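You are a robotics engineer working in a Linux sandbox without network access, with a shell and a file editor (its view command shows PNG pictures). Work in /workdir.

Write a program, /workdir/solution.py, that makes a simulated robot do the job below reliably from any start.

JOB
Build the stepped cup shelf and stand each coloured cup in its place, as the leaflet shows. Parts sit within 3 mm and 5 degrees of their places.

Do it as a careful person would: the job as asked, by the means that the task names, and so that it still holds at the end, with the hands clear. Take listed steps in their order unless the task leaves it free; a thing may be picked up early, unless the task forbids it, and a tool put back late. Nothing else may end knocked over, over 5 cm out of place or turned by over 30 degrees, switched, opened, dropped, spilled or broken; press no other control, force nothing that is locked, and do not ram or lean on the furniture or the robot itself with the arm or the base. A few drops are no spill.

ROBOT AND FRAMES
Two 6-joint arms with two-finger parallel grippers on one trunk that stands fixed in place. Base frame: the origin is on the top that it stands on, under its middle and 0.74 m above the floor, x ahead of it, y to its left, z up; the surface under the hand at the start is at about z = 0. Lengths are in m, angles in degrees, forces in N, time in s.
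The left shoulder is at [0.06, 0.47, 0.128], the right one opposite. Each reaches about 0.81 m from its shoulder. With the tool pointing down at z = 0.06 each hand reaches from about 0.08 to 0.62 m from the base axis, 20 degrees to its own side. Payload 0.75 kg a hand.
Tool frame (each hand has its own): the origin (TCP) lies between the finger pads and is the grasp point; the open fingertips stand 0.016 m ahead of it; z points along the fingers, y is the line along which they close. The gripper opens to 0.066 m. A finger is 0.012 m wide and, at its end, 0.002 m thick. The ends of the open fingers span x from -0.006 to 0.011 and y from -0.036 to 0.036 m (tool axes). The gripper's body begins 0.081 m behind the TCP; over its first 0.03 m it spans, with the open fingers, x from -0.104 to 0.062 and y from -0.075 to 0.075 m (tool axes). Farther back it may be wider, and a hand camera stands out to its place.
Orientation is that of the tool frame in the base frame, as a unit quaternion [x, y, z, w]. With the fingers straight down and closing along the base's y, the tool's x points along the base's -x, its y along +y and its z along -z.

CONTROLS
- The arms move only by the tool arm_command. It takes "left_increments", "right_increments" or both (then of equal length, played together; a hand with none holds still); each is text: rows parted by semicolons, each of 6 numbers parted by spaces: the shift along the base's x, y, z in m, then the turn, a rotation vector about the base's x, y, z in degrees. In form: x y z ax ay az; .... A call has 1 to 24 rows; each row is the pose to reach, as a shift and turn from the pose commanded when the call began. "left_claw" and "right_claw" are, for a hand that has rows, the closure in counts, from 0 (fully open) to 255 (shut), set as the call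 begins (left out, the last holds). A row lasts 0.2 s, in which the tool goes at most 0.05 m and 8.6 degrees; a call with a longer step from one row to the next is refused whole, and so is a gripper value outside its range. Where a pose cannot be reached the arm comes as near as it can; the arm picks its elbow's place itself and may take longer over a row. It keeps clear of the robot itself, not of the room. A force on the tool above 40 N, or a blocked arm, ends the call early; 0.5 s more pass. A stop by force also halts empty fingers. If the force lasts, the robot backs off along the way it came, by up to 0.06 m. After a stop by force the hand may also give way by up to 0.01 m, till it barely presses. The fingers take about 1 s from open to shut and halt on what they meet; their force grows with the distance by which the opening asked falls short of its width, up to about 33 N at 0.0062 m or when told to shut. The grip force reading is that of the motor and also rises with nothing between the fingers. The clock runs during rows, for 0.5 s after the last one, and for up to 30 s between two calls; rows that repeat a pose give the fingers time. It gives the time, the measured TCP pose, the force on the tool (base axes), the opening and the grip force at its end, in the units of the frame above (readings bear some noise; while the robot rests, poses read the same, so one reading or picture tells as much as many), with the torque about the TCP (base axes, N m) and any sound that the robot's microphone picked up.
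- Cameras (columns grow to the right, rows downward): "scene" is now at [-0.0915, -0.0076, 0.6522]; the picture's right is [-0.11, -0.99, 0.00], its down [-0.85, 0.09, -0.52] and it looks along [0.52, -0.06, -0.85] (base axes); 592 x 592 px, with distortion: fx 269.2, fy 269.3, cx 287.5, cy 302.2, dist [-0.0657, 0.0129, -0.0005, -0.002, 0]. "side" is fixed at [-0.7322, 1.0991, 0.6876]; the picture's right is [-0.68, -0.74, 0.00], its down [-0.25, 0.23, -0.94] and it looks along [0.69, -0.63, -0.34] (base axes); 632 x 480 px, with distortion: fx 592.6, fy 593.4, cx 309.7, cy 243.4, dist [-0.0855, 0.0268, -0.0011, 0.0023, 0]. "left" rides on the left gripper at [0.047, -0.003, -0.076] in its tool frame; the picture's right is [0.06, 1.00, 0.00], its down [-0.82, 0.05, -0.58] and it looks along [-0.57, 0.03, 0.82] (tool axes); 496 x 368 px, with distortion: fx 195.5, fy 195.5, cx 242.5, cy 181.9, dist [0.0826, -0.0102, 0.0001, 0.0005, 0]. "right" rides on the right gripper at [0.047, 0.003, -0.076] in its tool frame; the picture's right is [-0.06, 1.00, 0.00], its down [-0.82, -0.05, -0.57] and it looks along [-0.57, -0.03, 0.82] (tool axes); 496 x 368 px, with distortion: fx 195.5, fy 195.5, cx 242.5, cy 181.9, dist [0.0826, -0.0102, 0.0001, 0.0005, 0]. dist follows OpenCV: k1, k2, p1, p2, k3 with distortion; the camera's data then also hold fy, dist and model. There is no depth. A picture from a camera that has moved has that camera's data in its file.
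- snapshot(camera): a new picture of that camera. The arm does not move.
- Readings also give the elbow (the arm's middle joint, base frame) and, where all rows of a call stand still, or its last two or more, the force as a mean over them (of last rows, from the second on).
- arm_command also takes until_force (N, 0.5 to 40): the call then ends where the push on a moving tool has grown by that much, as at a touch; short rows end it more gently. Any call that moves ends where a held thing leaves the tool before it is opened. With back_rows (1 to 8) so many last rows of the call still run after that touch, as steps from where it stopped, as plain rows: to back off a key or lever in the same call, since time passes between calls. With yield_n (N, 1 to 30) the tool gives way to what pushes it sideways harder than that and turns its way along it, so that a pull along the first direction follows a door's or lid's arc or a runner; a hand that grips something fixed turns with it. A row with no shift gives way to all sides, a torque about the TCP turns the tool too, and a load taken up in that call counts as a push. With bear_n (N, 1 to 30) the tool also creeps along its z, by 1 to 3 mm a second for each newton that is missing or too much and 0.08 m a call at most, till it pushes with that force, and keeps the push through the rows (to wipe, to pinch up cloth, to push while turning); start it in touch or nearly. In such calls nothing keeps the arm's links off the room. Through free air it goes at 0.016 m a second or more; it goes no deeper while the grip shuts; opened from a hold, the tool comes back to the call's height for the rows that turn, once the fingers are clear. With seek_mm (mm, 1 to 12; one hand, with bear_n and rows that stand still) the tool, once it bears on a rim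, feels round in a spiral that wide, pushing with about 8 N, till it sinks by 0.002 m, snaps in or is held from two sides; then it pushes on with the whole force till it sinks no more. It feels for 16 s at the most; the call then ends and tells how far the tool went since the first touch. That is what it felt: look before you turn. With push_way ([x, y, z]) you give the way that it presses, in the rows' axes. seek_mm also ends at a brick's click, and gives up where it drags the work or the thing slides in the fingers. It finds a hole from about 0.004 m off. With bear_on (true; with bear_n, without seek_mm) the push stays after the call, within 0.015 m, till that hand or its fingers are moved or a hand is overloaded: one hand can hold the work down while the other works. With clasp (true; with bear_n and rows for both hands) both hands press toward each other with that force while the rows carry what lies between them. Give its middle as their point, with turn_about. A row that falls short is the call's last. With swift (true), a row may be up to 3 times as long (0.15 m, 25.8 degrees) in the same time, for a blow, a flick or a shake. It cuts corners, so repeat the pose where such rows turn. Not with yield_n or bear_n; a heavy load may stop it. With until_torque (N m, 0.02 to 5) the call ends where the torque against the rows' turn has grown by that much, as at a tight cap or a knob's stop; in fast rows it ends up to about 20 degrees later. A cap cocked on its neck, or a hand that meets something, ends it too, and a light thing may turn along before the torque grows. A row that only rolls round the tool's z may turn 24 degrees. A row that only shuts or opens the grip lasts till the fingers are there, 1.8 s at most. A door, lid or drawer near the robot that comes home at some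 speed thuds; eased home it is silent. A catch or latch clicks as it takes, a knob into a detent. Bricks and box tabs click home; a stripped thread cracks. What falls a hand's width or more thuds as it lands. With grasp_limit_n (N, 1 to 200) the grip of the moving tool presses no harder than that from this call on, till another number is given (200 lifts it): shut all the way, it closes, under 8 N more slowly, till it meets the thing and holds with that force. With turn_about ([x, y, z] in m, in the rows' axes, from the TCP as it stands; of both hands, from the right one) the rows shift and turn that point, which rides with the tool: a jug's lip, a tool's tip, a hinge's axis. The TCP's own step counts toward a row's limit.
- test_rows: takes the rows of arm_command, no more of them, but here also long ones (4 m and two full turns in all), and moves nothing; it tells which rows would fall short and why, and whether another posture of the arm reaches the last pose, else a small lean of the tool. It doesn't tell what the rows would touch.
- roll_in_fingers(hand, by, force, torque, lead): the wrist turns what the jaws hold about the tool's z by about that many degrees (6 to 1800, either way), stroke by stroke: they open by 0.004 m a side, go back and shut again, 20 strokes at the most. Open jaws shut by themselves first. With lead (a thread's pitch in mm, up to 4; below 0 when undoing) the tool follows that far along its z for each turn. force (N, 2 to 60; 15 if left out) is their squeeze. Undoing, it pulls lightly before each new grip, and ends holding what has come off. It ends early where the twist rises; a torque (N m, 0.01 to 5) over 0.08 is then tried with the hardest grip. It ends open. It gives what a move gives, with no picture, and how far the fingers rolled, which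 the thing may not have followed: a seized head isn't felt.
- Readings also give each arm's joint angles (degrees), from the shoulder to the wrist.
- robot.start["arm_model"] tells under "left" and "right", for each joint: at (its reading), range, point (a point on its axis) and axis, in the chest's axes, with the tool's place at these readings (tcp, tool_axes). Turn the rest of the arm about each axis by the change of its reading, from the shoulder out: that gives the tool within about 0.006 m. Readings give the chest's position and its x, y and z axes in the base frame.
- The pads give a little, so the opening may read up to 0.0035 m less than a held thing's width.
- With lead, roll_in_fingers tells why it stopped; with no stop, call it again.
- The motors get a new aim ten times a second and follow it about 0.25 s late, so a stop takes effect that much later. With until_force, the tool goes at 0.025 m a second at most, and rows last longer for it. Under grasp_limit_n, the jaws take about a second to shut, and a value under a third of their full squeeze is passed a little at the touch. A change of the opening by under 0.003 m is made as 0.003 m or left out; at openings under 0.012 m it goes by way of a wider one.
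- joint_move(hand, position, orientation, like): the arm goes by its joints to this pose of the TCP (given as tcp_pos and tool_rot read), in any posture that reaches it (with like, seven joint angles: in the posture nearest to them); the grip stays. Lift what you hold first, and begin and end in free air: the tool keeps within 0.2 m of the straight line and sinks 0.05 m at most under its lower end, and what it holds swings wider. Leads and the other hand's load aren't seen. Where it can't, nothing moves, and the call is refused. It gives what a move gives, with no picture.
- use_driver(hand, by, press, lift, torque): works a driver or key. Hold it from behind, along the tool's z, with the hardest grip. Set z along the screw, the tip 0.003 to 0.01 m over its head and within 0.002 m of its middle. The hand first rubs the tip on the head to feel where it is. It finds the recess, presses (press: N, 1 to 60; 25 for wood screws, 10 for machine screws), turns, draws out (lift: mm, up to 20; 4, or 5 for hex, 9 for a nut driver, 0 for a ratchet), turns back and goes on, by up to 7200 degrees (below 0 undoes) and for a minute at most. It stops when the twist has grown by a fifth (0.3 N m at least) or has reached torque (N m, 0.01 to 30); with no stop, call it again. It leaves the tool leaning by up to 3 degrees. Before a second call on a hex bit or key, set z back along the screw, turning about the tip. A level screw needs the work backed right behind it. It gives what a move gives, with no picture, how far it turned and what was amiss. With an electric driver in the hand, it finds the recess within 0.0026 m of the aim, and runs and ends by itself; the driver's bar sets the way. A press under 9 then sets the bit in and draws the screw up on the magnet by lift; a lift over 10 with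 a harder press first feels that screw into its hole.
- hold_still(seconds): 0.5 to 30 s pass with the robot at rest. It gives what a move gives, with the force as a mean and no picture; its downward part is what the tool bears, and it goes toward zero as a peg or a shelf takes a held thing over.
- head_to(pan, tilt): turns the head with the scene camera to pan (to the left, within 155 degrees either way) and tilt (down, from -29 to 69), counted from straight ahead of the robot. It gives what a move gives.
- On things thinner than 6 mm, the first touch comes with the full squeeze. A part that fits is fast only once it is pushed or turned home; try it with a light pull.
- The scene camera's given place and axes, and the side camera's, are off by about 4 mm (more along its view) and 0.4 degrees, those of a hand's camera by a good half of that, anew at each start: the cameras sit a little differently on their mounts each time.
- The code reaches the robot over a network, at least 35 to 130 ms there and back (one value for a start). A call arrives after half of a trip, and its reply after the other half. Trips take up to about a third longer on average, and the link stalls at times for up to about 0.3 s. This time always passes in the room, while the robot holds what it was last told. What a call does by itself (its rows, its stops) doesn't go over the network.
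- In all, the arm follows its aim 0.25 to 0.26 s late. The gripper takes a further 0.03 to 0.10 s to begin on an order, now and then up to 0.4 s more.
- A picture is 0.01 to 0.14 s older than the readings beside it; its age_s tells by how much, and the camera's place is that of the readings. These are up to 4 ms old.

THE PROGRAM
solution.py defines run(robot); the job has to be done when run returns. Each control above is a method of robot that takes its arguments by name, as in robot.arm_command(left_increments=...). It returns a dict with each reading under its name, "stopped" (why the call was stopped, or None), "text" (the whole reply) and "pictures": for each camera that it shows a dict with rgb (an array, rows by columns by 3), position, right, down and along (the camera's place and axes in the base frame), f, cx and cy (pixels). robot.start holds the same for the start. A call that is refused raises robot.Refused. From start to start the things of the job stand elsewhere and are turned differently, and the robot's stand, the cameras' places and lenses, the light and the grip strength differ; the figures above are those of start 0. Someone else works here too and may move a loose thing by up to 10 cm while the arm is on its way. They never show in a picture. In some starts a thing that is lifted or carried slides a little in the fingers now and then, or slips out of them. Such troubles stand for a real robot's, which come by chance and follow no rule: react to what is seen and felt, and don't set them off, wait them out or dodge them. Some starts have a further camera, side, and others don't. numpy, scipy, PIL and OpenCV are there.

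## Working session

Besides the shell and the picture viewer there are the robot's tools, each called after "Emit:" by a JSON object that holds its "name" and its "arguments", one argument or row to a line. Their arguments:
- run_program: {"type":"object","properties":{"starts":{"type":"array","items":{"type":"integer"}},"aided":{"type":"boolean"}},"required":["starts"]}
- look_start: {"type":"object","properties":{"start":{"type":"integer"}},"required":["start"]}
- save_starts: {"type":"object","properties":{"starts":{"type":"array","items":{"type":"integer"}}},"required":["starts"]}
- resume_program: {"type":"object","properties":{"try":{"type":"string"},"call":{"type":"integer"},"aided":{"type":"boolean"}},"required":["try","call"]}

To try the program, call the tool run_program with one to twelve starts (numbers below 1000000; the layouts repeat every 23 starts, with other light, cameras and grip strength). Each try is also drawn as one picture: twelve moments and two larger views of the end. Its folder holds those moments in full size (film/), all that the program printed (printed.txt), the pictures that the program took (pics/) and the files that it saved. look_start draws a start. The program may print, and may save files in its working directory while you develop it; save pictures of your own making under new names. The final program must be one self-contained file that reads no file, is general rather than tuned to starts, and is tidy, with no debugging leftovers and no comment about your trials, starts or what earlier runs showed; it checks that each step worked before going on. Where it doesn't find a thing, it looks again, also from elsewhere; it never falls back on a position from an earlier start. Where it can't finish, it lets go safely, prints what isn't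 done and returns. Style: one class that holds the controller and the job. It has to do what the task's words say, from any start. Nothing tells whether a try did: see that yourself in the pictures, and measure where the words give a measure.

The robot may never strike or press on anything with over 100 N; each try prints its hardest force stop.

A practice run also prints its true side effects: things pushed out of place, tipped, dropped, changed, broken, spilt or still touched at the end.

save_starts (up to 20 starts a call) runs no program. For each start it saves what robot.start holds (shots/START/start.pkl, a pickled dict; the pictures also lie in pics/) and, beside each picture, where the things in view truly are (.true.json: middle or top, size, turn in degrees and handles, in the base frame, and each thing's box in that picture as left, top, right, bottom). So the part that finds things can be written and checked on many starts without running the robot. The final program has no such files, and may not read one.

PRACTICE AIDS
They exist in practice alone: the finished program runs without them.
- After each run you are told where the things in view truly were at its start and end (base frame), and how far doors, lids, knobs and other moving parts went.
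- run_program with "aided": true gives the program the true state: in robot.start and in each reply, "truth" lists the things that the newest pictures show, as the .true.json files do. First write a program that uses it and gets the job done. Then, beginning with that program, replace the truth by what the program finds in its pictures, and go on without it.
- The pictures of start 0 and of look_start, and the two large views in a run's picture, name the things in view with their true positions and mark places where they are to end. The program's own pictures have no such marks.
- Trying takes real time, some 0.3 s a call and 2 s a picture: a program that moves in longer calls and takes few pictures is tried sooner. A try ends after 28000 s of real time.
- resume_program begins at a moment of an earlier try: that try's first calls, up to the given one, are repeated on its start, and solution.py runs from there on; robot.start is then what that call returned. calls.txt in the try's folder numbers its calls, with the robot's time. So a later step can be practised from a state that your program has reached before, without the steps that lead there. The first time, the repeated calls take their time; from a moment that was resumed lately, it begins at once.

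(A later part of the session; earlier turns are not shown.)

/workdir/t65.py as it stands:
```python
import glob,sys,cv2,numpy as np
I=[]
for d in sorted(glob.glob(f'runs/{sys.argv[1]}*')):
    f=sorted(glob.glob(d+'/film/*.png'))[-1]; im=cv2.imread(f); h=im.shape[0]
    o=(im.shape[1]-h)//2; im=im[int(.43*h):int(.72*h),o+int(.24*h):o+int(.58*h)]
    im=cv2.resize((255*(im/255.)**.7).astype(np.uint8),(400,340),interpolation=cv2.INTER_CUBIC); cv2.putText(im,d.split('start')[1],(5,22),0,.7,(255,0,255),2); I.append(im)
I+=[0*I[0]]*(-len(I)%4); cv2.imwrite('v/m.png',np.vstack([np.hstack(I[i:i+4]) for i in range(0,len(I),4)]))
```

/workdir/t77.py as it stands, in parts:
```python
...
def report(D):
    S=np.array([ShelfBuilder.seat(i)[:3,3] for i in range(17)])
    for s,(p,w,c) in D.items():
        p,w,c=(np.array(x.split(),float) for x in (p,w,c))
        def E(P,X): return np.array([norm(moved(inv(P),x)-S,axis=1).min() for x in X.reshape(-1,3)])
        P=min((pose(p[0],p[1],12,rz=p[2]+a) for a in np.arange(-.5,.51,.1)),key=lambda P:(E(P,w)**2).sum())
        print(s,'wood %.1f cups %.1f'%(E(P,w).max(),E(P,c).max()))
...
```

Emit:
{"name": "run_program", "arguments": {
  "starts": [278,279,280,281,282,283,284,285,286,287,288,289]
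}}

```text
start 278: the program ran to its end; ended at 1368 s after 624 calls; force stops 0; side effects: none; picture: runs/053_start278/film.png
truly, at the start (base frame, m): shelf plinth middle [0.34, -0.05, 0.012], turned -90.0 degrees; shelf upright middle [0.419, 0.323, 0.044], turned -90.0 degrees; shelf upright middle [0.419, 0.273, 0.044], turned -90.0 degrees; shelf upright middle [0.42, 0.223, 0.044], turned -90.0 degrees; glazed cup middle [0.214, 0.182, 0.015], turned 175.0 degrees; glazed cup middle [-0.006, 0.097, 0.015], turned -128.0 degrees; long shelf board middle [0.381, -0.35, 0.018], turned -5.0 degrees; shelf upright middle [0.42, 0.173, 0.044], turned -90.0 degrees; shelf upright middle [0.507, 0.323, 0.044], turned -90.0 degrees; shelf upright middle [0.507, 0.273, 0.044], turned -90.0 degrees; glazed cup middle [0.162, 0.079, 0.015], turned 103.0 degrees; glazed cup middle [0.288, 0.193, 0.015], turned -131.0 degrees; medium shelf board middle [0.283, -0.567, 0.006], turned 19.0 degrees; shelf upright middle [0.508, 0.223, 0.044], turned -90.0 degrees; shelf upright middle [0.508, 0.173, 0.044], turned -90.0 degrees; glazed cup middle [0.45, 0.032, 0.015], turned 71.0 degrees
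truly, at the end (base frame, m): shelf plinth middle [0.202, 0.028, 0.012], turned -91.0 degrees; shelf upright middle [0.201, -0.083, 0.12], turned 90.0 degrees; shelf upright middle [0.2, -0.105, 0.052], turned 89.0 degrees; shelf upright middle [0.202, 0.057, 0.052], turned -91.0 degrees; glazed cup middle [0.203, 0.108, 0.039], turned -154.0 degrees; glazed cup middle [0.201, -0.023, 0.039], turned -65.0 degrees; long shelf board middle [0.202, 0.027, 0.086], turned -91.0 degrees; shelf upright middle [0.203, 0.159, 0.052], turned 89.0 degrees; shelf upright middle [0.202, 0.035, 0.188], turned -91.0 degrees; shelf upright middle [0.203, 0.115, 0.188], turned -91.0 degrees; glazed cup middle [0.202, 0.072, 0.107], turned 72.0 degrees; glazed cup middle [0.202, -0.038, 0.107], turned -144.0 degrees; medium shelf board middle [0.202, 0.027, 0.154], turned -90.0 degrees; shelf upright middle [0.202, 0.007, 0.12], turned -90.0 degrees; shelf upright middle [0.203, 0.137, 0.12], turned -90.0 degrees; glazed cup middle [0.202, -0.037, 0.175], turned 42.0 degrees
The shelf is built, with the cups in their places.

start 279: the program ran to its end; ended at 1238 s after 712 calls; force stops 0; side effects: none; picture: runs/053_start279/film.png
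truly, at the start (base frame, m): shelf plinth middle [0.312, 0.018, 0.012], turned -95.0 degrees; shelf upright middle [0.368, 0.395, 0.044], turned -103.0 degrees; shelf upright middle [0.357, 0.346, 0.044], turned -103.0 degrees; shelf upright middle [0.346, 0.297, 0.044], turned -103.0 degrees; glazed cup middle [0.15, -0.037, 0.015], turned 123.0 degrees; glazed cup middle [0.338, 0.5, 0.015], turned 109.0 degrees; long shelf board middle [0.348, -0.312, 0.018], turned 4.0 degrees; shelf upright middle [0.335, 0.249, 0.044], turned -103.0 degrees; shelf upright middle [0.454, 0.375, 0.044], turned -103.0 degrees; shelf upright middle [0.443, 0.327, 0.044], turned -103.0 degrees; glazed cup middle [0.099, 0.15, 0.015], turned 105.0 degrees; glazed cup middle [0.208, 0.415, 0.015], turned -17.0 degrees; medium shelf board middle [0.317, -0.487, 0.014], turned -127.0 degrees; shelf upright middle [0.432, 0.278, 0.044], turned -103.0 degrees; shelf upright middle [0.421, 0.229, 0.044], turned -103.0 degrees; glazed cup middle [0.06, 0.222, 0.015], turned -154.0 degrees
truly, at the end (base frame, m): shelf plinth middle [0.204, 0.033, 0.012], turned -91.0 degrees; shelf upright middle [0.207, 0.12, 0.188], turned 89.0 degrees; shelf upright middle [0.204, 0.012, 0.12], turned -91.0 degrees; shelf upright middle [0.202, -0.099, 0.052], turned -91.0 degrees; glazed cup middle [0.206, 0.114, 0.039], turned 168.0 degrees; glazed cup middle [0.206, 0.08, 0.243], turned 33.0 degrees; long shelf board middle [0.205, 0.032, 0.086], turned -91.0 degrees; shelf upright middle [0.207, 0.164, 0.052], turned -91.0 degrees; shelf upright middle [0.206, 0.04, 0.188], turned 89.0 degrees; shelf upright middle [0.203, -0.078, 0.12], turned 89.0 degrees; glazed cup middle [0.205, 0.077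, 0.107], turned 104.0 degrees; glazed cup middle [0.203, -0.032, 0.107], turned -63.0 degrees; medium shelf board middle [0.205, 0.032, 0.154], turned -91.0 degrees; shelf upright middle [0.207, 0.142, 0.12], turned 89.0 degrees; shelf upright middle [0.205, 0.063, 0.052], turned 89.0 degrees; glazed cup middle [0.204, -0.032, 0.175], turned -50.0 degrees
The shelf is built, with the cups in their places.

start 280: the program ran to its end; ended at 1165 s after 557 calls; force stops 0; side effects: none; picture: runs/053_start280/film.png
truly, at the start (base frame, m): shelf plinth middle [0.339, -0.028, 0.012], turned -91.0 degrees; shelf upright middle [0.43, 0.325, 0.044], turned -89.0 degrees; shelf upright middle [0.431, 0.275, 0.044], turned -89.0 degrees; shelf upright middle [0.432, 0.225, 0.044], turned -89.0 degrees; glazed cup middle [0.249, 0.184, 0.015], turned 13.0 degrees; glazed cup middle [0.203, 0.101, 0.015], turned 103.0 degrees; long shelf board middle [0.435, -0.564, 0.006], turned 9.0 degrees; shelf upright middle [0.433, 0.175, 0.044], turned -89.0 degrees; shelf upright middle [0.518, 0.326, 0.044], turned -89.0 degrees; shelf upright middle [0.519, 0.276, 0.044], turned -89.0 degrees; glazed cup middle [0.456, -0.104, 0.015], turned -142.0 degrees; glazed cup middle [0.457, 0.054, 0.015], turned 32.0 degrees; medium shelf board middle [0.331, -0.247, 0.018], turned -6.0 degrees; shelf upright middle [0.52, 0.227, 0.044], turned -89.0 degrees; shelf upright middle [0.521, 0.177, 0.044], turned -89.0 degrees; glazed cup middle [0.231, 0.02, 0.015], turned 71.0 degrees
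truly, at the end (base frame, m): shelf plinth middle [0.2, 0.026, 0.012], turned -91.0 degrees; shelf upright middle [0.199, -0.084, 0.12], turned 89.0 degrees; shelf upright middle [0.198, -0.106, 0.052], turned 89.0 degrees; shelf upright middle [0.201, 0.056, 0.052], turned 89.0 degrees; glazed cup middle [0.202, 0.107, 0.039], turned -3.0 degrees; glazed cup middle [0.199, -0.025, 0.039], turned 133.0 degrees; long shelf board middle [0.201, 0.026, 0.086], turned -91.0 degrees; shelf upright middle [0.203, 0.158, 0.052], turned -91.0 degrees; shelf upright middle [0.201, 0.034, 0.188], turned -91.0 degrees; shelf upright middle [0.202, 0.114, 0.188], turned -91.0 degrees; glazed cup middle [0.201, 0.071, 0.107], turned -111.0 degrees; glazed cup middle [0.199, -0.039, 0.107], turned 0.0 degrees; medium shelf board middle [0.201, 0.025, 0.154], turned -91.0 degrees; shelf upright middle [0.201, 0.006, 0.12], turned -91.0 degrees; shelf upright middle [0.203, 0.136, 0.12], turned -91.0 degrees; glazed cup middle [0.2, -0.039, 0.175], turned 72.0 degrees
The shelf is built, with the cups in their places.

start 281: the program ran to its end; ended at 1133 s after 858 calls; force stops 0; side effects: none; picture: runs/053_start281/film.png
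truly, at the start (base frame, m): shelf plinth middle [0.244, -0.084, 0.012], turned 39.0 degrees; shelf upright middle [0.405, 0.324, 0.044], turned -83.0 degrees; shelf upright middle [0.411, 0.274, 0.044], turned -83.0 degrees; shelf upright middle [0.417, 0.224, 0.044], turned -83.0 degrees; glazed cup middle [0.212, 0.106, 0.015], turned -17.0 degrees; glazed cup middle [0.066, 0.316, 0.015], turned 154.0 degrees; long shelf board middle [0.32, -0.375, 0.018], turned -3.0 degrees; shelf upright middle [0.422, 0.175, 0.044], turned -83.0 degrees; shelf upright middle [0.493, 0.334, 0.044], turned -83.0 degrees; shelf upright middle [0.498, 0.284, 0.044], turned -83.0 degrees; glazed cup middle [0.305, 0.125, 0.015], turned -36.0 degrees; glazed cup middle [0.183, 0.38, 0.015], turned 29.0 degrees; medium shelf board middle [0.456, -0.475, 0.013], turned 5.0 degrees; shelf upright middle [0.504, 0.234, 0.044], turned -83.0 degrees; shelf upright middle [0.51, 0.185, 0.044], turned -83.0 degrees; glazed cup middle [0.34, 0.46, 0.015], turned 56.0 degrees
truly, at the end (base frame, m): shelf plinth middle [0.161, 0.049, 0.012], turned 90.0 degrees; shelf upright middle [0.161, -0.062, 0.12], turned 90.0 degrees; shelf upright middle [0.161, 0.181, 0.052], turned 90.0 degrees; shelf upright middle [0.161, 0.019, 0.052], turned 90.0 degrees; glazed cup middle [0.161, -0.032, 0.039], turned -16.0 degrees; glazed cup middle [0.161, 0.001, 0.243], turned 96.0 degrees; long shelf board middle [0.161, 0.049, 0.086], turned 90.0 degrees; shelf upright middle [0.161, -0.083, 0.052], turned 90.0 degrees; shelf upright middle [0.161, 0.04, 0.188], turned -90.0 degrees; shelf upright middle [0.161, -0.04, 0.188], turned -91.0 degrees; glazed cup middle [0.16, 0.004, 0.107],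 turned -67.0 degrees; glazed cup middle [0.162, 0.113, 0.107], turned -33.0 degrees; medium shelf board middle [0.161, 0.048, 0.154], turned 90.0 degrees; shelf upright middle [0.162, 0.159, 0.12], turned -90.0 degrees; shelf upright middle [0.161, 0.068, 0.12], turned -90.0 degrees; glazed cup middle [0.161, 0.114, 0.175], turned -22.0 degrees
The shelf is built, with the cups in their places.

start 282: the program ran to its end; ended at 1275 s after 578 calls; force stops 0; side effects: none; picture: runs/053_start282/film.png
truly, at the start (base frame, m): shelf plinth middle [0.226, -0.008, 0.012], turned -13.0 degrees; shelf upright middle [0.346, 0.275, 0.044], turned -88.0 degrees; shelf upright middle [0.349, 0.225, 0.044], turned -88.0 degrees; shelf upright middle [0.351, 0.175, 0.044], turned -88.0 degrees; glazed cup middle [0.361, 0.367, 0.015], turned 111.0 degrees; glazed cup middle [0.145, 0.303, 0.015], turned 177.0 degrees; long shelf board middle [0.287, -0.308, 0.018], turned 1.0 degrees; shelf upright middle [0.353, 0.125, 0.044], turned -88.0 degrees; shelf upright middle [0.434, 0.279, 0.044], turned -88.0 degrees; shelf upright middle [0.436, 0.229, 0.044], turned -88.0 degrees; glazed cup middle [0.238, 0.199, 0.015], turned -158.0 degrees; glazed cup middle [0.651, 0.192, 0.015], turned -166.0 degrees; medium shelf board middle [0.309, -0.475, 0.018], turned 15.0 degrees; shelf upright middle [0.439, 0.179, 0.044], turned -88.0 degrees; shelf upright middle [0.441, 0.129, 0.044], turned -88.0 degrees; glazed cup middle [0.448, 0.367, 0.015], turned 11.0 degrees
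truly, at the end (base frame, m): shelf plinth middle [0.158, 0.03, 0.012], turned -89.0 degrees; shelf upright middle [0.158, 0.009, 0.12], turned 91.0 degrees; shelf upright middle [0.159, -0.102, 0.052], turned 91.0 degrees; shelf upright middle [0.157, 0.06, 0.052], turned -89.0 degrees; glazed cup middle [0.157, 0.111, 0.039], turned 52.0 degrees; glazed cup middle [0.158, 0.078, 0.243], turned 163.0 degrees; long shelf board middle [0.158, 0.029, 0.086], turned -89.0 degrees; shelf upright middle [0.156, 0.162, 0.052], turned 91.0 degrees; shelf upright middle [0.158, 0.038, 0.188], turned 90.0 degrees; shelf upright middle [0.157, 0.118, 0.188], turned -90.0 degrees; glazed cup middle [0.158, 0.075, 0.107], turned -171.0 degrees; glazed cup middle [0.159, -0.035, 0.107], turned 126.0 degrees; medium shelf board middle [0.158, 0.03, 0.154], turned -89.0 degrees; shelf upright middle [0.159, -0.081, 0.12], turned -89.0 degrees; shelf upright middle [0.157, 0.14, 0.12], turned -89.0 degrees; glazed cup middle [0.16, -0.035, 0.175], turned 12.0 degrees
The shelf is built, with the cups in their places.

start 283: the program ran to its end; ended at 1336 s after 645 calls; force stops 0; side effects: none; picture: runs/053_start283/film.png
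truly, at the start (base frame, m): shelf plinth middle [0.34, -0.05, 0.012], turned -90.0 degrees; shelf upright middle [0.362, 0.306, 0.044], turned -87.0 degrees; shelf upright middle [0.364, 0.256, 0.044], turned -87.0 degrees; shelf upright middle [0.367, 0.206, 0.044], turned -87.0 degrees; glazed cup middle [0.228, 0.339, 0.015], turned 56.0 degrees; glazed cup middle [0.148, 0.092, 0.015], turned -83.0 degrees; long shelf board middle [0.235, -0.258, 0.006], turned -88.0 degrees; shelf upright middle [0.369, 0.156, 0.044], turned -87.0 degrees; shelf upright middle [0.449, 0.311, 0.044], turned -87.0 degrees; shelf upright middle [0.452, 0.261, 0.044], turned -87.0 degrees; glazed cup middle [0.359, 0.411, 0.015], turned -155.0 degrees; glazed cup middle [0.125, 0.301, 0.015], turned -96.0 degrees; medium shelf board middle [0.438, -0.502, 0.013], turned -170.0 degrees; shelf upright middle [0.454, 0.211, 0.044], turned -87.0 degrees; shelf upright middle [0.457, 0.161, 0.044], turned -87.0 degrees; glazed cup middle [0.225, -0.052, 0.015], turned -17.0 degrees
truly, at the end (base frame, m): shelf plinth middle [0.191, 0.03, 0.012], turned -87.0 degrees; shelf upright middle [0.197, -0.081, 0.12], turned 93.0 degrees; shelf upright middle [0.198, -0.102, 0.052], turned 93.0 degrees; shelf upright middle [0.189, 0.06, 0.052], turned 93.0 degrees; glazed cup middle [0.186, 0.111, 0.039], turned 28.0 degrees; glazed cup middle [0.189, 0.078, 0.243], turned 13.0 degrees; long shelf board middle [0.191, 0.029, 0.086], turned -87.0 degrees; shelf upright middle [0.183, 0.161, 0.052], turned 93.0 degrees; shelf upright middle [0.191, 0.037, 0.188], turned 93.0 degrees; shelf upright middle [0.186, 0.117, 0.188], turned -87.0 degrees; glazed cup middle [0.188, 0.074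, 0.107], turned 147.0 degrees; glazed cup middle [0.195, -0.035, 0.107], turned -108.0 degrees; medium shelf board middle [0.191, 0.029, 0.154], turned -87.0 degrees; shelf upright middle [0.192, 0.009, 0.12], turned -87.0 degrees; shelf upright middle [0.185, 0.139, 0.12], turned -87.0 degrees; glazed cup middle [0.194, -0.035, 0.175], turned -104.0 degrees
The shelf is built, with the cups in their places.

start 284: the program ran to its end; ended at 1261 s after 620 calls; force stops 0; side effects: none; picture: runs/053_start284/film.png
truly, at the start (base frame, m): shelf plinth middle [0.278, -0.006, 0.012], turned -178.0 degrees; shelf upright middle [0.37, 0.345, 0.044], turned -106.0 degrees; shelf upright middle [0.356, 0.296, 0.044], turned -106.0 degrees; shelf upright middle [0.343, 0.248, 0.044], turned -106.0 degrees; glazed cup middle [0.624, 0.261, 0.015], turned -62.0 degrees; glazed cup middle [0.047, 0.313, 0.015], turned -27.0 degrees; long shelf board middle [0.297, -0.13, 0.006], turned 0.0 degrees; shelf upright middle [0.329, 0.2, 0.044], turned -106.0 degrees; shelf upright middle [0.455, 0.32, 0.044], turned -106.0 degrees; shelf upright middle [0.441, 0.272, 0.044], turned -106.0 degrees; glazed cup middle [0.179, 0.109, 0.015], turned 3.0 degrees; glazed cup middle [0.374, 0.421, 0.015], turned -14.0 degrees; medium shelf board middle [0.325, -0.52, 0.013], turned -50.0 degrees; shelf upright middle [0.427, 0.224, 0.044], turned -106.0 degrees; shelf upright middle [0.413, 0.176, 0.044], turned -106.0 degrees; glazed cup middle [0.29, 0.1, 0.015], turned 85.0 degrees
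truly, at the end (base frame, m): shelf plinth middle [0.159, 0.029, 0.012], turned -92.0 degrees; shelf upright middle [0.161, 0.117, 0.188], turned 88.0 degrees; shelf upright middle [0.158, 0.008, 0.12], turned 88.0 degrees; shelf upright middle [0.159, 0.059, 0.052], turned -91.0 degrees; glazed cup middle [0.161, 0.111, 0.039], turned -137.0 degrees; glazed cup middle [0.16, 0.077, 0.243], turned -13.0 degrees; long shelf board middle [0.159, 0.028, 0.086], turned -91.0 degrees; shelf upright middle [0.162, 0.161, 0.052], turned -91.0 degrees; shelf upright middle [0.159, 0.037, 0.188], turned 88.0 degrees; shelf upright middle [0.156, -0.081, 0.12], turned 88.0 degrees; glazed cup middle [0.16, 0.073, 0.107], turned -42.0 degrees; glazed cup middle [0.157, -0.036, 0.107], turned -32.0 degrees; medium shelf board middle [0.159, 0.029, 0.154], turned -92.0 degrees; shelf upright middle [0.162, 0.138, 0.12], turned -92.0 degrees; shelf upright middle [0.155, -0.103, 0.052], turned -92.0 degrees; glazed cup middle [0.158, -0.036, 0.175], turned 158.0 degrees
The shelf is built, with the cups in their places.

start 285: the program ran to its end; ended at 1232 s after 584 calls; force stops 0; side effects: none; picture: runs/053_start285/film.png
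truly, at the start (base frame, m): shelf plinth middle [0.297, -0.039, 0.012], turned -107.0 degrees; shelf upright middle [0.347, 0.315, 0.044], turned -90.0 degrees; shelf upright middle [0.346, 0.265, 0.044], turned -90.0 degrees; shelf upright middle [0.346, 0.215, 0.044], turned -90.0 degrees; glazed cup middle [0.569, 0.311, 0.015], turned -163.0 degrees; glazed cup middle [0.442, 0.085, 0.015], turned -147.0 degrees; long shelf board middle [0.364, -0.39, 0.018], turned -1.0 degrees; shelf upright middle [0.346, 0.165, 0.044], turned -90.0 degrees; shelf upright middle [0.435, 0.315, 0.044], turned -90.0 degrees; shelf upright middle [0.434, 0.265, 0.044], turned -90.0 degrees; glazed cup middle [0.06, 0.274, 0.015], turned 152.0 degrees; glazed cup middle [0.177, 0.29, 0.015], turned 64.0 degrees; medium shelf board middle [0.42, -0.533, 0.016], turned -29.0 degrees; shelf upright middle [0.434, 0.215, 0.044], turned -90.0 degrees; shelf upright middle [0.434, 0.165, 0.044], turned -90.0 degrees; glazed cup middle [0.252, 0.232, 0.015], turned -172.0 degrees
truly, at the end (base frame, m): shelf plinth middle [0.206, 0.029, 0.012], turned -88.0 degrees; shelf upright middle [0.209, -0.081, 0.12], turned 92.0 degrees; shelf upright middle [0.203, 0.138, 0.12], turned 92.0 degrees; shelf upright middle [0.205, 0.059, 0.052], turned 92.0 degrees; glazed cup middle [0.205, 0.11, 0.039], turned 154.0 degrees; glazed cup middle [0.208, -0.022, 0.039], turned -179.0 degrees; long shelf board middle [0.206, 0.028, 0.086], turned -88.0 degrees; shelf upright middle [0.203, 0.161, 0.052], turned 92.0 degrees; shelf upright middle [0.206, 0.036, 0.188], turned 91.0 degrees; shelf upright middle [0.204, 0.116, 0.188], turned 92.0 degrees; glazed cup middle [0.205, 0.073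, 0.107], turned 167.0 degrees; glazed cup middle [0.207, -0.036, 0.107], turned 20.0 degrees; medium shelf board middle [0.206, 0.029, 0.154], turned -89.0 degrees; shelf upright middle [0.207, 0.009, 0.12], turned -88.0 degrees; shelf upright middle [0.21, -0.103, 0.052], turned -89.0 degrees; glazed cup middle [0.209, -0.036, 0.175], turned 83.0 degrees
The shelf is built, with the cups in their places.

start 286: the program ran to its end; ended at 1253 s after 549 calls; force stops 0; side effects: none; picture: runs/053_start286/film.png
truly, at the start (base frame, m): shelf plinth middle [0.348, -0.148, 0.012], turned -88.0 degrees; shelf upright middle [0.337, 0.287, 0.044], turned -91.0 degrees; shelf upright middle [0.337, 0.237, 0.044], turned -91.0 degrees; shelf upright middle [0.336, 0.187, 0.044], turned -91.0 degrees; glazed cup middle [0.579, 0.298, 0.015], turned -179.0 degrees; glazed cup middle [0.189, 0.089, 0.015], turned 101.0 degrees; long shelf board middle [0.355, -0.475, 0.018], turned 0.0 degrees; shelf upright middle [0.336, 0.137, 0.044], turned -91.0 degrees; shelf upright middle [0.425, 0.286, 0.044], turned -91.0 degrees; shelf upright middle [0.425, 0.236, 0.044], turned -91.0 degrees; glazed cup middle [0.145, -0.157, 0.015], turned -55.0 degrees; glazed cup middle [0.23, -0.134, 0.015], turned -120.0 degrees; medium shelf board middle [0.262, -0.65, 0.006], turned 125.0 degrees; shelf upright middle [0.424, 0.186, 0.044], turned -91.0 degrees; shelf upright middle [0.424, 0.136, 0.044], turned -91.0 degrees; glazed cup middle [0.461, -0.072, 0.015], turned 23.0 degrees
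truly, at the end (base frame, m): shelf plinth middle [0.206, 0.027, 0.012], turned -88.0 degrees; shelf upright middle [0.211, -0.084, 0.12], turned 92.0 degrees; shelf upright middle [0.203, 0.136, 0.12], turned -88.0 degrees; shelf upright middle [0.205, 0.057, 0.052], turned 92.0 degrees; glazed cup middle [0.203, 0.108, 0.039], turned 123.0 degrees; glazed cup middle [0.209, -0.024, 0.039], turned 133.0 degrees; long shelf board middle [0.207, 0.026, 0.086], turned -88.0 degrees; shelf upright middle [0.202, 0.158, 0.052], turned 92.0 degrees; shelf upright middle [0.206, 0.034, 0.188], turned 92.0 degrees; shelf upright middle [0.203, 0.114, 0.188], turned 92.0 degrees; glazed cup middle [0.205, 0.071, 0.107], turned 39.0 degrees; glazed cup middle [0.209, -0.039, 0.107], turned 138.0 degrees; medium shelf board middle [0.207, 0.026, 0.154], turned -88.0 degrees; shelf upright middle [0.208, 0.006, 0.12], turned -88.0 degrees; shelf upright middle [0.211, -0.105, 0.052], turned -88.0 degrees; glazed cup middle [0.21, -0.038, 0.175], turned 55.0 degrees
The shelf is built, with the cups in their places.

start 287: the program ran to its end; ended at 1170 s after 531 calls; force stops 0; side effects: none; picture: runs/053_start287/film.png
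truly, at the start (base frame, m): shelf plinth middle [0.169, -0.058, 0.012], turned 92.0 degrees; shelf upright middle [0.326, 0.28, 0.044], turned -94.0 degrees; shelf upright middle [0.323, 0.231, 0.044], turned -94.0 degrees; shelf upright middle [0.319, 0.181, 0.044], turned -94.0 degrees; glazed cup middle [0.39, 0.452, 0.015], turned -125.0 degrees; glazed cup middle [0.036, 0.087, 0.015], turned 152.0 degrees; long shelf board middle [0.378, -0.38, 0.018], turned 4.0 degrees; shelf upright middle [0.315, 0.131, 0.044], turned -94.0 degrees; shelf upright middle [0.414, 0.274, 0.044], turned -94.0 degrees; shelf upright middle [0.41, 0.224, 0.044], turned -94.0 degrees; glazed cup middle [0.194, 0.232, 0.015], turned 79.0 degrees; glazed cup middle [0.226, 0.151, 0.015], turned -93.0 degrees; medium shelf board middle [0.414, -0.197, 0.014], turned 77.0 degrees; shelf upright middle [0.407, 0.174, 0.044], turned -94.0 degrees; shelf upright middle [0.403, 0.124, 0.044], turned -94.0 degrees; glazed cup middle [0.292, 0.387, 0.015], turned 174.0 degrees
truly, at the end (base frame, m): shelf plinth middle [0.173, 0.055, 0.012], turned 90.0 degrees; shelf upright middle [0.172, 0.165, 0.12], turned 90.0 degrees; shelf upright middle [0.173, 0.187, 0.052], turned 90.0 degrees; shelf upright middle [0.173, 0.025, 0.052], turned 90.0 degrees; glazed cup middle [0.172, -0.026, 0.039], turned 159.0 degrees; glazed cup middle [0.173, 0.006, 0.243], turned 1.0 degrees; long shelf board middle [0.173, 0.055, 0.086], turned 90.0 degrees; shelf upright middle [0.173, -0.077, 0.052], turned -90.0 degrees; shelf upright middle [0.172, 0.046, 0.188], turned 90.0 degrees; shelf upright middle [0.173, -0.034, 0.188], turned 90.0 degrees; glazed cup middle [0.173, 0.01, 0.107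], turned 36.0 degrees; glazed cup middle [0.172, 0.12, 0.107], turned -49.0 degrees; medium shelf board middle [0.172, 0.055, 0.154], turned 90.0 degrees; shelf upright middle [0.172, 0.075, 0.12], turned -90.0 degrees; shelf upright middle [0.173, -0.055, 0.12], turned -90.0 degrees; glazed cup middle [0.172, 0.12, 0.175], turned 128.0 degrees
The shelf is built, with the cups in their places.

start 288: the program ran to its end; ended at 1131 s after 643 calls; force stops 0; side effects: none; picture: runs/053_start288/film.png
truly, at the start (base frame, m): shelf plinth middle [0.187, -0.196, 0.012], turned 87.0 degrees; shelf upright middle [0.432, 0.226, 0.044], turned -88.0 degrees; shelf upright middle [0.434, 0.176, 0.044], turned -88.0 degrees; shelf upright middle [0.436, 0.126, 0.044], turned -88.0 degrees; glazed cup middle [0.382, -0.184, 0.015], turned 115.0 degrees; glazed cup middle [0.311, 0.348, 0.015], turned -97.0 degrees; long shelf board middle [0.335, -0.431, 0.018], turned -3.0 degrees; shelf upright middle [0.438, 0.076, 0.044], turned -88.0 degrees; shelf upright middle [0.52, 0.229, 0.044], turned -88.0 degrees; shelf upright middle [0.522, 0.179, 0.044], turned -88.0 degrees; glazed cup middle [0.159, 0.151, 0.015], turned -4.0 degrees; glazed cup middle [0.344, 0.002, 0.015], turned 158.0 degrees; medium shelf board middle [0.217, -0.615, 0.006], turned -4.0 degrees; shelf upright middle [0.524, 0.129, 0.044], turned -88.0 degrees; shelf upright middle [0.525, 0.079, 0.044], turned -88.0 degrees; glazed cup middle [0.264, 0.194, 0.015], turned 21.0 degrees
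truly, at the end (base frame, m): shelf plinth middle [0.184, 0.049, 0.012], turned 91.0 degrees; shelf upright middle [0.186, -0.062, 0.12], turned 91.0 degrees; shelf upright middle [0.183, 0.181, 0.052], turned 91.0 degrees; shelf upright middle [0.185, 0.019, 0.052], turned 91.0 degrees; glazed cup middle [0.184, -0.032, 0.039], turned 161.0 degrees; glazed cup middle [0.186, 0.0, 0.243], turned -97.0 degrees; long shelf board middle [0.185, 0.049, 0.086], turned 91.0 degrees; shelf upright middle [0.186, -0.083, 0.052], turned -89.0 degrees; shelf upright middle [0.185, 0.04, 0.188], turned -89.0 degrees; shelf upright middle [0.183, 0.158, 0.12], turned -89.0 degrees; glazed cup middle [0.185, 0.003, 0.107], turned 54.0 degrees; glazed cup middle [0.184, 0.113, 0.107], turned 159.0 degrees; medium shelf board middle [0.185, 0.048, 0.154], turned 91.0 degrees; shelf upright middle [0.185, 0.068, 0.12], turned -89.0 degrees; shelf upright middle [0.186, -0.04, 0.188], turned -89.0 degrees; glazed cup middle [0.184, 0.113, 0.175], turned -24.0 degrees
The shelf is built, with the cups in their places.

start 289: the program ran to its end; ended at 1212 s after 609 calls; force stops 0; side effects: none; picture: runs/053_start289/film.png
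truly, at the start (base frame, m): shelf plinth middle [0.236, -0.097, 0.012], turned -2.0 degrees; shelf upright middle [0.336, 0.411, 0.044], turned -111.0 degrees; shelf upright middle [0.318, 0.364, 0.044], turned -111.0 degrees; shelf upright middle [0.3, 0.318, 0.044], turned -111.0 degrees; glazed cup middle [0.512, 0.298, 0.015], turned -130.0 degrees; glazed cup middle [0.038, 0.086, 0.015], turned 178.0 degrees; long shelf board middle [0.338, -0.31, 0.018], turned 1.0 degrees; shelf upright middle [0.282, 0.271, 0.044], turned -111.0 degrees; shelf upright middle [0.418, 0.379, 0.044], turned -111.0 degrees; shelf upright middle [0.4, 0.333, 0.044], turned -111.0 degrees; glazed cup middle [0.301, 0.142, 0.015], turned 8.0 degrees; glazed cup middle [0.193, 0.039, 0.015], turned 174.0 degrees; medium shelf board middle [0.452, -0.488, 0.006], turned -102.0 degrees; shelf upright middle [0.382, 0.286, 0.044], turned -111.0 degrees; shelf upright middle [0.364, 0.239, 0.044], turned -111.0 degrees; glazed cup middle [0.043, 0.252, 0.015], turned 179.0 degrees
truly, at the end (base frame, m): shelf plinth middle [0.153, 0.033, 0.012], turned -88.0 degrees; shelf upright middle [0.151, 0.12, 0.188], turned -89.0 degrees; shelf upright middle [0.153, 0.012, 0.12], turned -88.0 degrees; shelf upright middle [0.156, -0.099, 0.052], turned -88.0 degrees; glazed cup middle [0.15, 0.114, 0.039], turned 143.0 degrees; glazed cup middle [0.153, -0.019, 0.039], turned 148.0 degrees; long shelf board middle [0.153, 0.032, 0.086], turned -88.0 degrees; shelf upright middle [0.149, 0.164, 0.052], turned -88.0 degrees; shelf upright middle [0.153, 0.04, 0.188], turned -88.0 degrees; shelf upright middle [0.156, -0.078, 0.12], turned 92.0 degrees; glazed cup middle [0.152,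 0.078, 0.107], turned -21.0 degrees; glazed cup middle [0.155, -0.032, 0.107], turned 148.0 degrees; medium shelf board middle [0.153, 0.032, 0.154], turned -88.0 degrees; shelf upright middle [0.15, 0.142, 0.12], turned 91.0 degrees; shelf upright middle [0.152, 0.063, 0.052], turned 92.0 degrees; glazed cup middle [0.155, -0.032, 0.175], turned -89.0 degrees
The shelf is built, with the cups in their places.
```

```bash
cd /workdir && cmp solution.py final_052.py && echo same && cat t95.py | head -60 && grep -c joint_move runs/053*/calls.txt && python3 t65.py 053
```

```text
same
from t77 import *
D={266:("197 30 -88","194 117 188 198 9 120 201 -102 52 197 29 86 193 162 52 197 37 188 200 -81 120 197 29 154 194 139 120 196 60 52","194 111 39 198 -21 39 196 74 107 199 -35 107 199 -36 175"),
267:("208 31 -88","212 -80 120 204 140 120 207 61 52 208 30 86 203 162 52 208 38 188 205 118 188 208 30 154 209 10 120 213 -101 52","205 111 39 209 -20 39 207 75 107 210 -34 107 212 -34 175"),
268:("204 51 90","205 161 120 205 -59 120 205 21 52 205 51 86 205 -81 52 204 43 188 204 -37 188 204 51 154 205 71 120 204 183 52","206 -30 39 204 103 39 205 6 107 205 116 107 204 116 175"),
269:("200 44 90","199 64 120 200 176 52 199 14 52 199 44 86 199 -88 52 199 36 188 199 -44 188 199 44 154 200 154 120 199 -66 120","199 -38 39 200 95 39 199 0 107 200 109 107 199 108 175"),
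270:("201 27 -90","202 115 188 202 137 120 202 57 52 202 27 86 201 159 52 202 35 188 202 -84 120 202 26 154 202 7 120 202 -105 52","201 108 39 202 75 243 202 71 107 202 -38 107 202 -38 175"),
271:("145 28 -85","147 7 120 157 -104 52 142 57 52 145 27 86 134 159 52 144 35 188 137 115 188 145 27 154 155 -82 120 135 137 120","138 108 39 150 -24 39 141 72 107 151 -37 107 150 -37 175"),
272:("203 54 90","203 -35 188 203 -57 120 203 24 52 203 53 86 203 -78 52 203 45 188 203 163 120 203 53 154 203 73 120 203 186 52","203 -27 39 203 5 243 203 9 107 203 118 107 202 118 175"),
273:("201 33 -91","201 -77 120 201 -99 52 202 63 52 202 33 86 203 165 52 202 41 188 203 121 188 202 33 154 202 13 120 203 143 120","202 114 39 203 81 243 202 78 107 202 -32 107 201 -32 175"),
274:("199 29 -88","202 -82 120 195 138 120 198 59 52 199 28 86 195 161 52 199 36 188 196 116 188 199 28 154 199 8 120 204 -103 52","197 109 39 197 75 243 198 72 107 201 -36 107 202 -36 175"),
275:("191 27 -84","181 136 120 204 -105 52 188 56 52 191 26 86 178 158 52 191 34 188 183 114 188 192 26 154 202 -83 120 193 6 120","183 108 39 186 75 243 187 71 107 197 -38 107 198 -38 175"),
276:("202 27 -91","200 -84 120 204 136 120 202 57 52 202 27 86 205 159 52 202 35 188 203 115 188 202 27 154 202 7 120 199 -105 52","203 108 39 202 76 243 202 72 107 201 -37 107 201 -38 175"),
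277:("204 30 -91","202 -81 120 201 -103 52 205 59 52 204 29 86 207 161 52 205 37 188 207 117 188 205 29 154 204 9 120 207 139 120","205 110 39 204 -21 39 206 73 107 203 -36 107 203 -35 175")}
report(D)
runs/053_start278/calls.txt:0
runs/053_start279/calls.txt:0
runs/053_start280/calls.txt:0
runs/053_start281/calls.txt:0
runs/053_start282/calls.txt:1
runs/053_start283/calls.txt:0
runs/053_start284/calls.txt:0
runs/053_start285/calls.txt:0
runs/053_start286/calls.txt:0
runs/053_start287/calls.txt:0
runs/053_start288/calls.txt:0
runs/053_start289/calls.txt:0
```

```bash
cd /workdir && cat > t97.py <<'EOF'
from t77 import *
D={278:("202 28 -91","201 -83 120 200 -105 52 202 57 52 202 27 86 203 159 52 202 35 188 203 115 188 202 27 154 202 7 120 203 137 120","203 108 39 201 -23 39 202 72 107 202 -38 107 202 -37 175"),
279:("204 33 -91","207 120 188 204 12 120 202 -99 52 205 32 86 207 164 52 206 40 188 203 -78 120 205 32 154 207 142 120 205 63 52","206 114 39 206 80 243 205 77 107 203 -32 107 204 -32 175"),
280:("200 26 -91","199 -84 120 198 -106 52 201 56 52 201 26 86 203 158 52 201 34 188 202 114 188 201 25 154 201 6 120 203 136 120","202 107 39 199 -25 39 201 71 107 199 -39 107 200 -39 175"),
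281:("161 49 90","161 -62 120 161 181 52 161 19 52 161 49 86 161 -83 52 161 40 188 161 -40 188 161 48 154 162 159 120 161 68 120","161 -32 39 161 1 243 160 4 107 162 113 107 161 114 175"),
282:("158 30 -89","158 9 120 159 -102 52 157 60 52 158 29 86 156 162 52 158 38 188 157 118 188 158 30 154 159 -81 120 157 140 120","157 111 39 158 78 243 158 75 107 159 -35 107 160 -35 175"),
283:("191 30 -87","197 -81 120 198 -102 52 189 60 52 191 29 86 183 161 52 191 37 188 186 117 188 191 29 154 192 9 120 185 139 120","186 111 39 189 78 243 188 74 107 195 -35 107 194 -35 175"),
284:("159 29 -92","161 117 188 158 8 120 159 59 52 159 28 86 162 161 52 159 37 188 156 -81 120 159 29 154 162 138 120 155 -103 52","161 111 39 160 77 243 160 73 107 157 -36 107 158 -36 175"),
285:("206 29 -88","209 -81 120 203 138 120 205 59 52 206 28 86 203 161 52 206 36 188 204 116 188 206 29 154 207 9 120 210 -103 52","205 110 39 208 -22 39 205 73 107 207 -36 107 209 -36 175"),
286:("206 27 -88","211 -84 120 203 136 120 205 57 52 207 26 86 202 158 52 206 34 188 203 114 188 207 26 154 208 6 120 211 -105 52","203 108 39 209 -24 39 205 71 107 209 -39 107 210 -38 175"),
287:("173 55 90","172 165 120 173 187 52 173 25 52 173 55 86 173 -77 52 172 46 188 173 -34 188 172 55 154 172 75 120 173 -55 120","172 -26 39 173 6 243 173 10 107 172 120 107 172 120 175"),
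288:("184 49 91","186 -62 120 183 181 52 185 19 52 185 49 86 186 -83 52 185 40 188 183 158 120 185 48 154 185 68 120 186 -40 188","184 -32 39 186 0 243 185 3 107 184 113 107 184 113 175"),
289:("153 33 -88","151 120 188 153 12 120 156 -99 52 153 32 86 149 164 52 153 40 188 156 -78 120 153 32 154 150 142 120 152 63 52","150 114 39 153 -19 39 152 78 107 155 -32 107 155 -32 175")}
report(D)
EOF
python3 t97.py; cat t77.py | head -50; grep -n -B6 -A3 joint_move runs/053_start282/calls.txt | cut -c1-220; cat runs/053_start282/printed.txt | head
```

```text
278 wood 1.2 cups 1.2
279 wood 2.1 cups 1.4
280 wood 1.4 cups 1.3
281 wood 1.0 cups 1.4
282 wood 1.0 cups 1.4
283 wood 1.2 cups 1.1
284 wood 1.1 cups 1.1
285 wood 1.0 cups 1.3
286 wood 1.6 cups 1.8
287 wood 1.4 cups 1.2
288 wood 1.6 cups 1.7
289 wood 1.1 cups 1.7
from dev import *
# start: plinth x y yaw; wood x y z ...; cups x y z ...
D={161:("198 44 -85","209 -66 120 210 -88 52 195 73 52 198 43 86 186 175 52 197 51 188 190 131 188 198 43 154 200 23 120 188 153 120","191 124 39 194 92 243 193 88 107 205 -21 107 204 -21 175"),
162:("202 30 -91","201 -80 120 200 -102 52 202 60 52 202 30 86 204 162 52 203 38 188 204 118 188 203 29 154 202 10 120 204 140 120","203 112 39 201 -21 39 202 75 107 201 -35 107 201 -35 175"),
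163:("214 27 -86","221 -83 120 223 -105 52 212 57 52 214 27 86 204 159 52 213 34 188 207 114 188 213 26 154 215 7 120 206 136 120","208 108 39 216 -24 39 210 72 107 218 -38 107 218 -38 175"),
164:("213 37 -86","206 124 188 214 16 120 221 -95 52 213 36 86 204 168 52 211 44 188 220 -74 120 212 36 154 205 146 120 211 66 52","208 117 39 209 84 243 210 81 107 218 -28 107 217 -29 175"),
165:("180 30 -82","184 10 120 199 -101 52 176 59 52 181 30 86 162 160 52 179 37 188 168 117 188 181 29 154 197 -79 120 165 138 120","169 111 39 188 -21 39 175 74 107 190 -33 107 189 -35 175"),
166:("181 47 90","181 66 120 182 179 52 181 17 52 181 46 86 180 -85 52 181 38 188 181 -42 188 181 46 154 181 156 120 181 -64 120","180 -34 39 181 -2 243 180 1 107 181 111 107 182 111 175"),
167:("198 30 -91","196 -80 120 196 -102 52 199 60 52 198 30 86 201 162 52 199 38 188 201 118 188 199 30 154 198 10 120 200 140 120","200 112 39 200 78 243 199 75 107 197 -36 107 199 -35 175"),
168:("199 30 -90","199 -81 120 199 -102 52 200 60 52 200 29 86 200 162 52 200 37 188 201 118 188 200 29 154 200 10 120 201 140 120","200 112 39 200 78 243 200 75 107 200 -36 107 200 -34 175"),
169:("204 47 88","201 -42 188 204 66 120 203 17 52 204 46 86 200 -85 52 203 38 188 207 156 120 204 46 154 200 -64 120 208 179 52","202 -34 39 202 -2 243 203 1 107 206 113 107 206 111 175"),
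170:("194 29 -88","198 -81 120 188 139 120 192 59 52 193 29 86 188 161 52 192 36 188 189 117 188 193 29 154 194 9 120 199 -103 52","191 110 39 195 -22 39 191 73 107 197 -36 107 195 -36 175"),
171:("187 27 -89","190 -84 120 190 -106 52 186 56 52 187 26 86 184 158 52 187 34 188 185 114 188 187 26 154 188 6 120 184 136 120","185 108 39 188 -25 39 186 72 107 189 -40 107 189 -40 175"),
174:("180 30 -84","170 117 188 181 10 120 193 -101 52 179 30 86 167 161 52 178 38 188 190 -80 120 179 30 154 168 139 120 177 60 52","171 111 39 184 -21 39 175 74 107 186 -36 107 186 -34 175")}
def report(D):
    S=np.array([ShelfBuilder.seat(i)[:3,3] for i in range(17)])
    for s,(p,w,c) in D.items():
        p,w,c=(np.array(x.split(),float) for x in (p,w,c))
        def E(P,X): return np.array([norm(moved(inv(P),x)-S,axis=1).min() for x in X.reshape(-1,3)])
        P=min((pose(p[0],p[1],12,rz=p[2]+a) for a in np.arange(-.5,.51,.1)),key=lambda P:(E(P,w)**2).sum())
        print(s,'wood %.1f cups %.1f'%(E(P,w).max(),E(P,c).max()))
if __name__=='__main__': report(D)
260-260 609.8 s arm_command
261-261 612.0 s arm_command
262-262 613.6 s arm_command
263-263 615.8 s arm_command
264-264 621.3 s arm_command
265-265 625.1 s arm_command
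266:266 625.9 s joint_move
267-267 631.4 s arm_command
268-268 635.6 s arm_command
269-269 635.7 s snapshot
The shelf is built, with the cups in their places.
```

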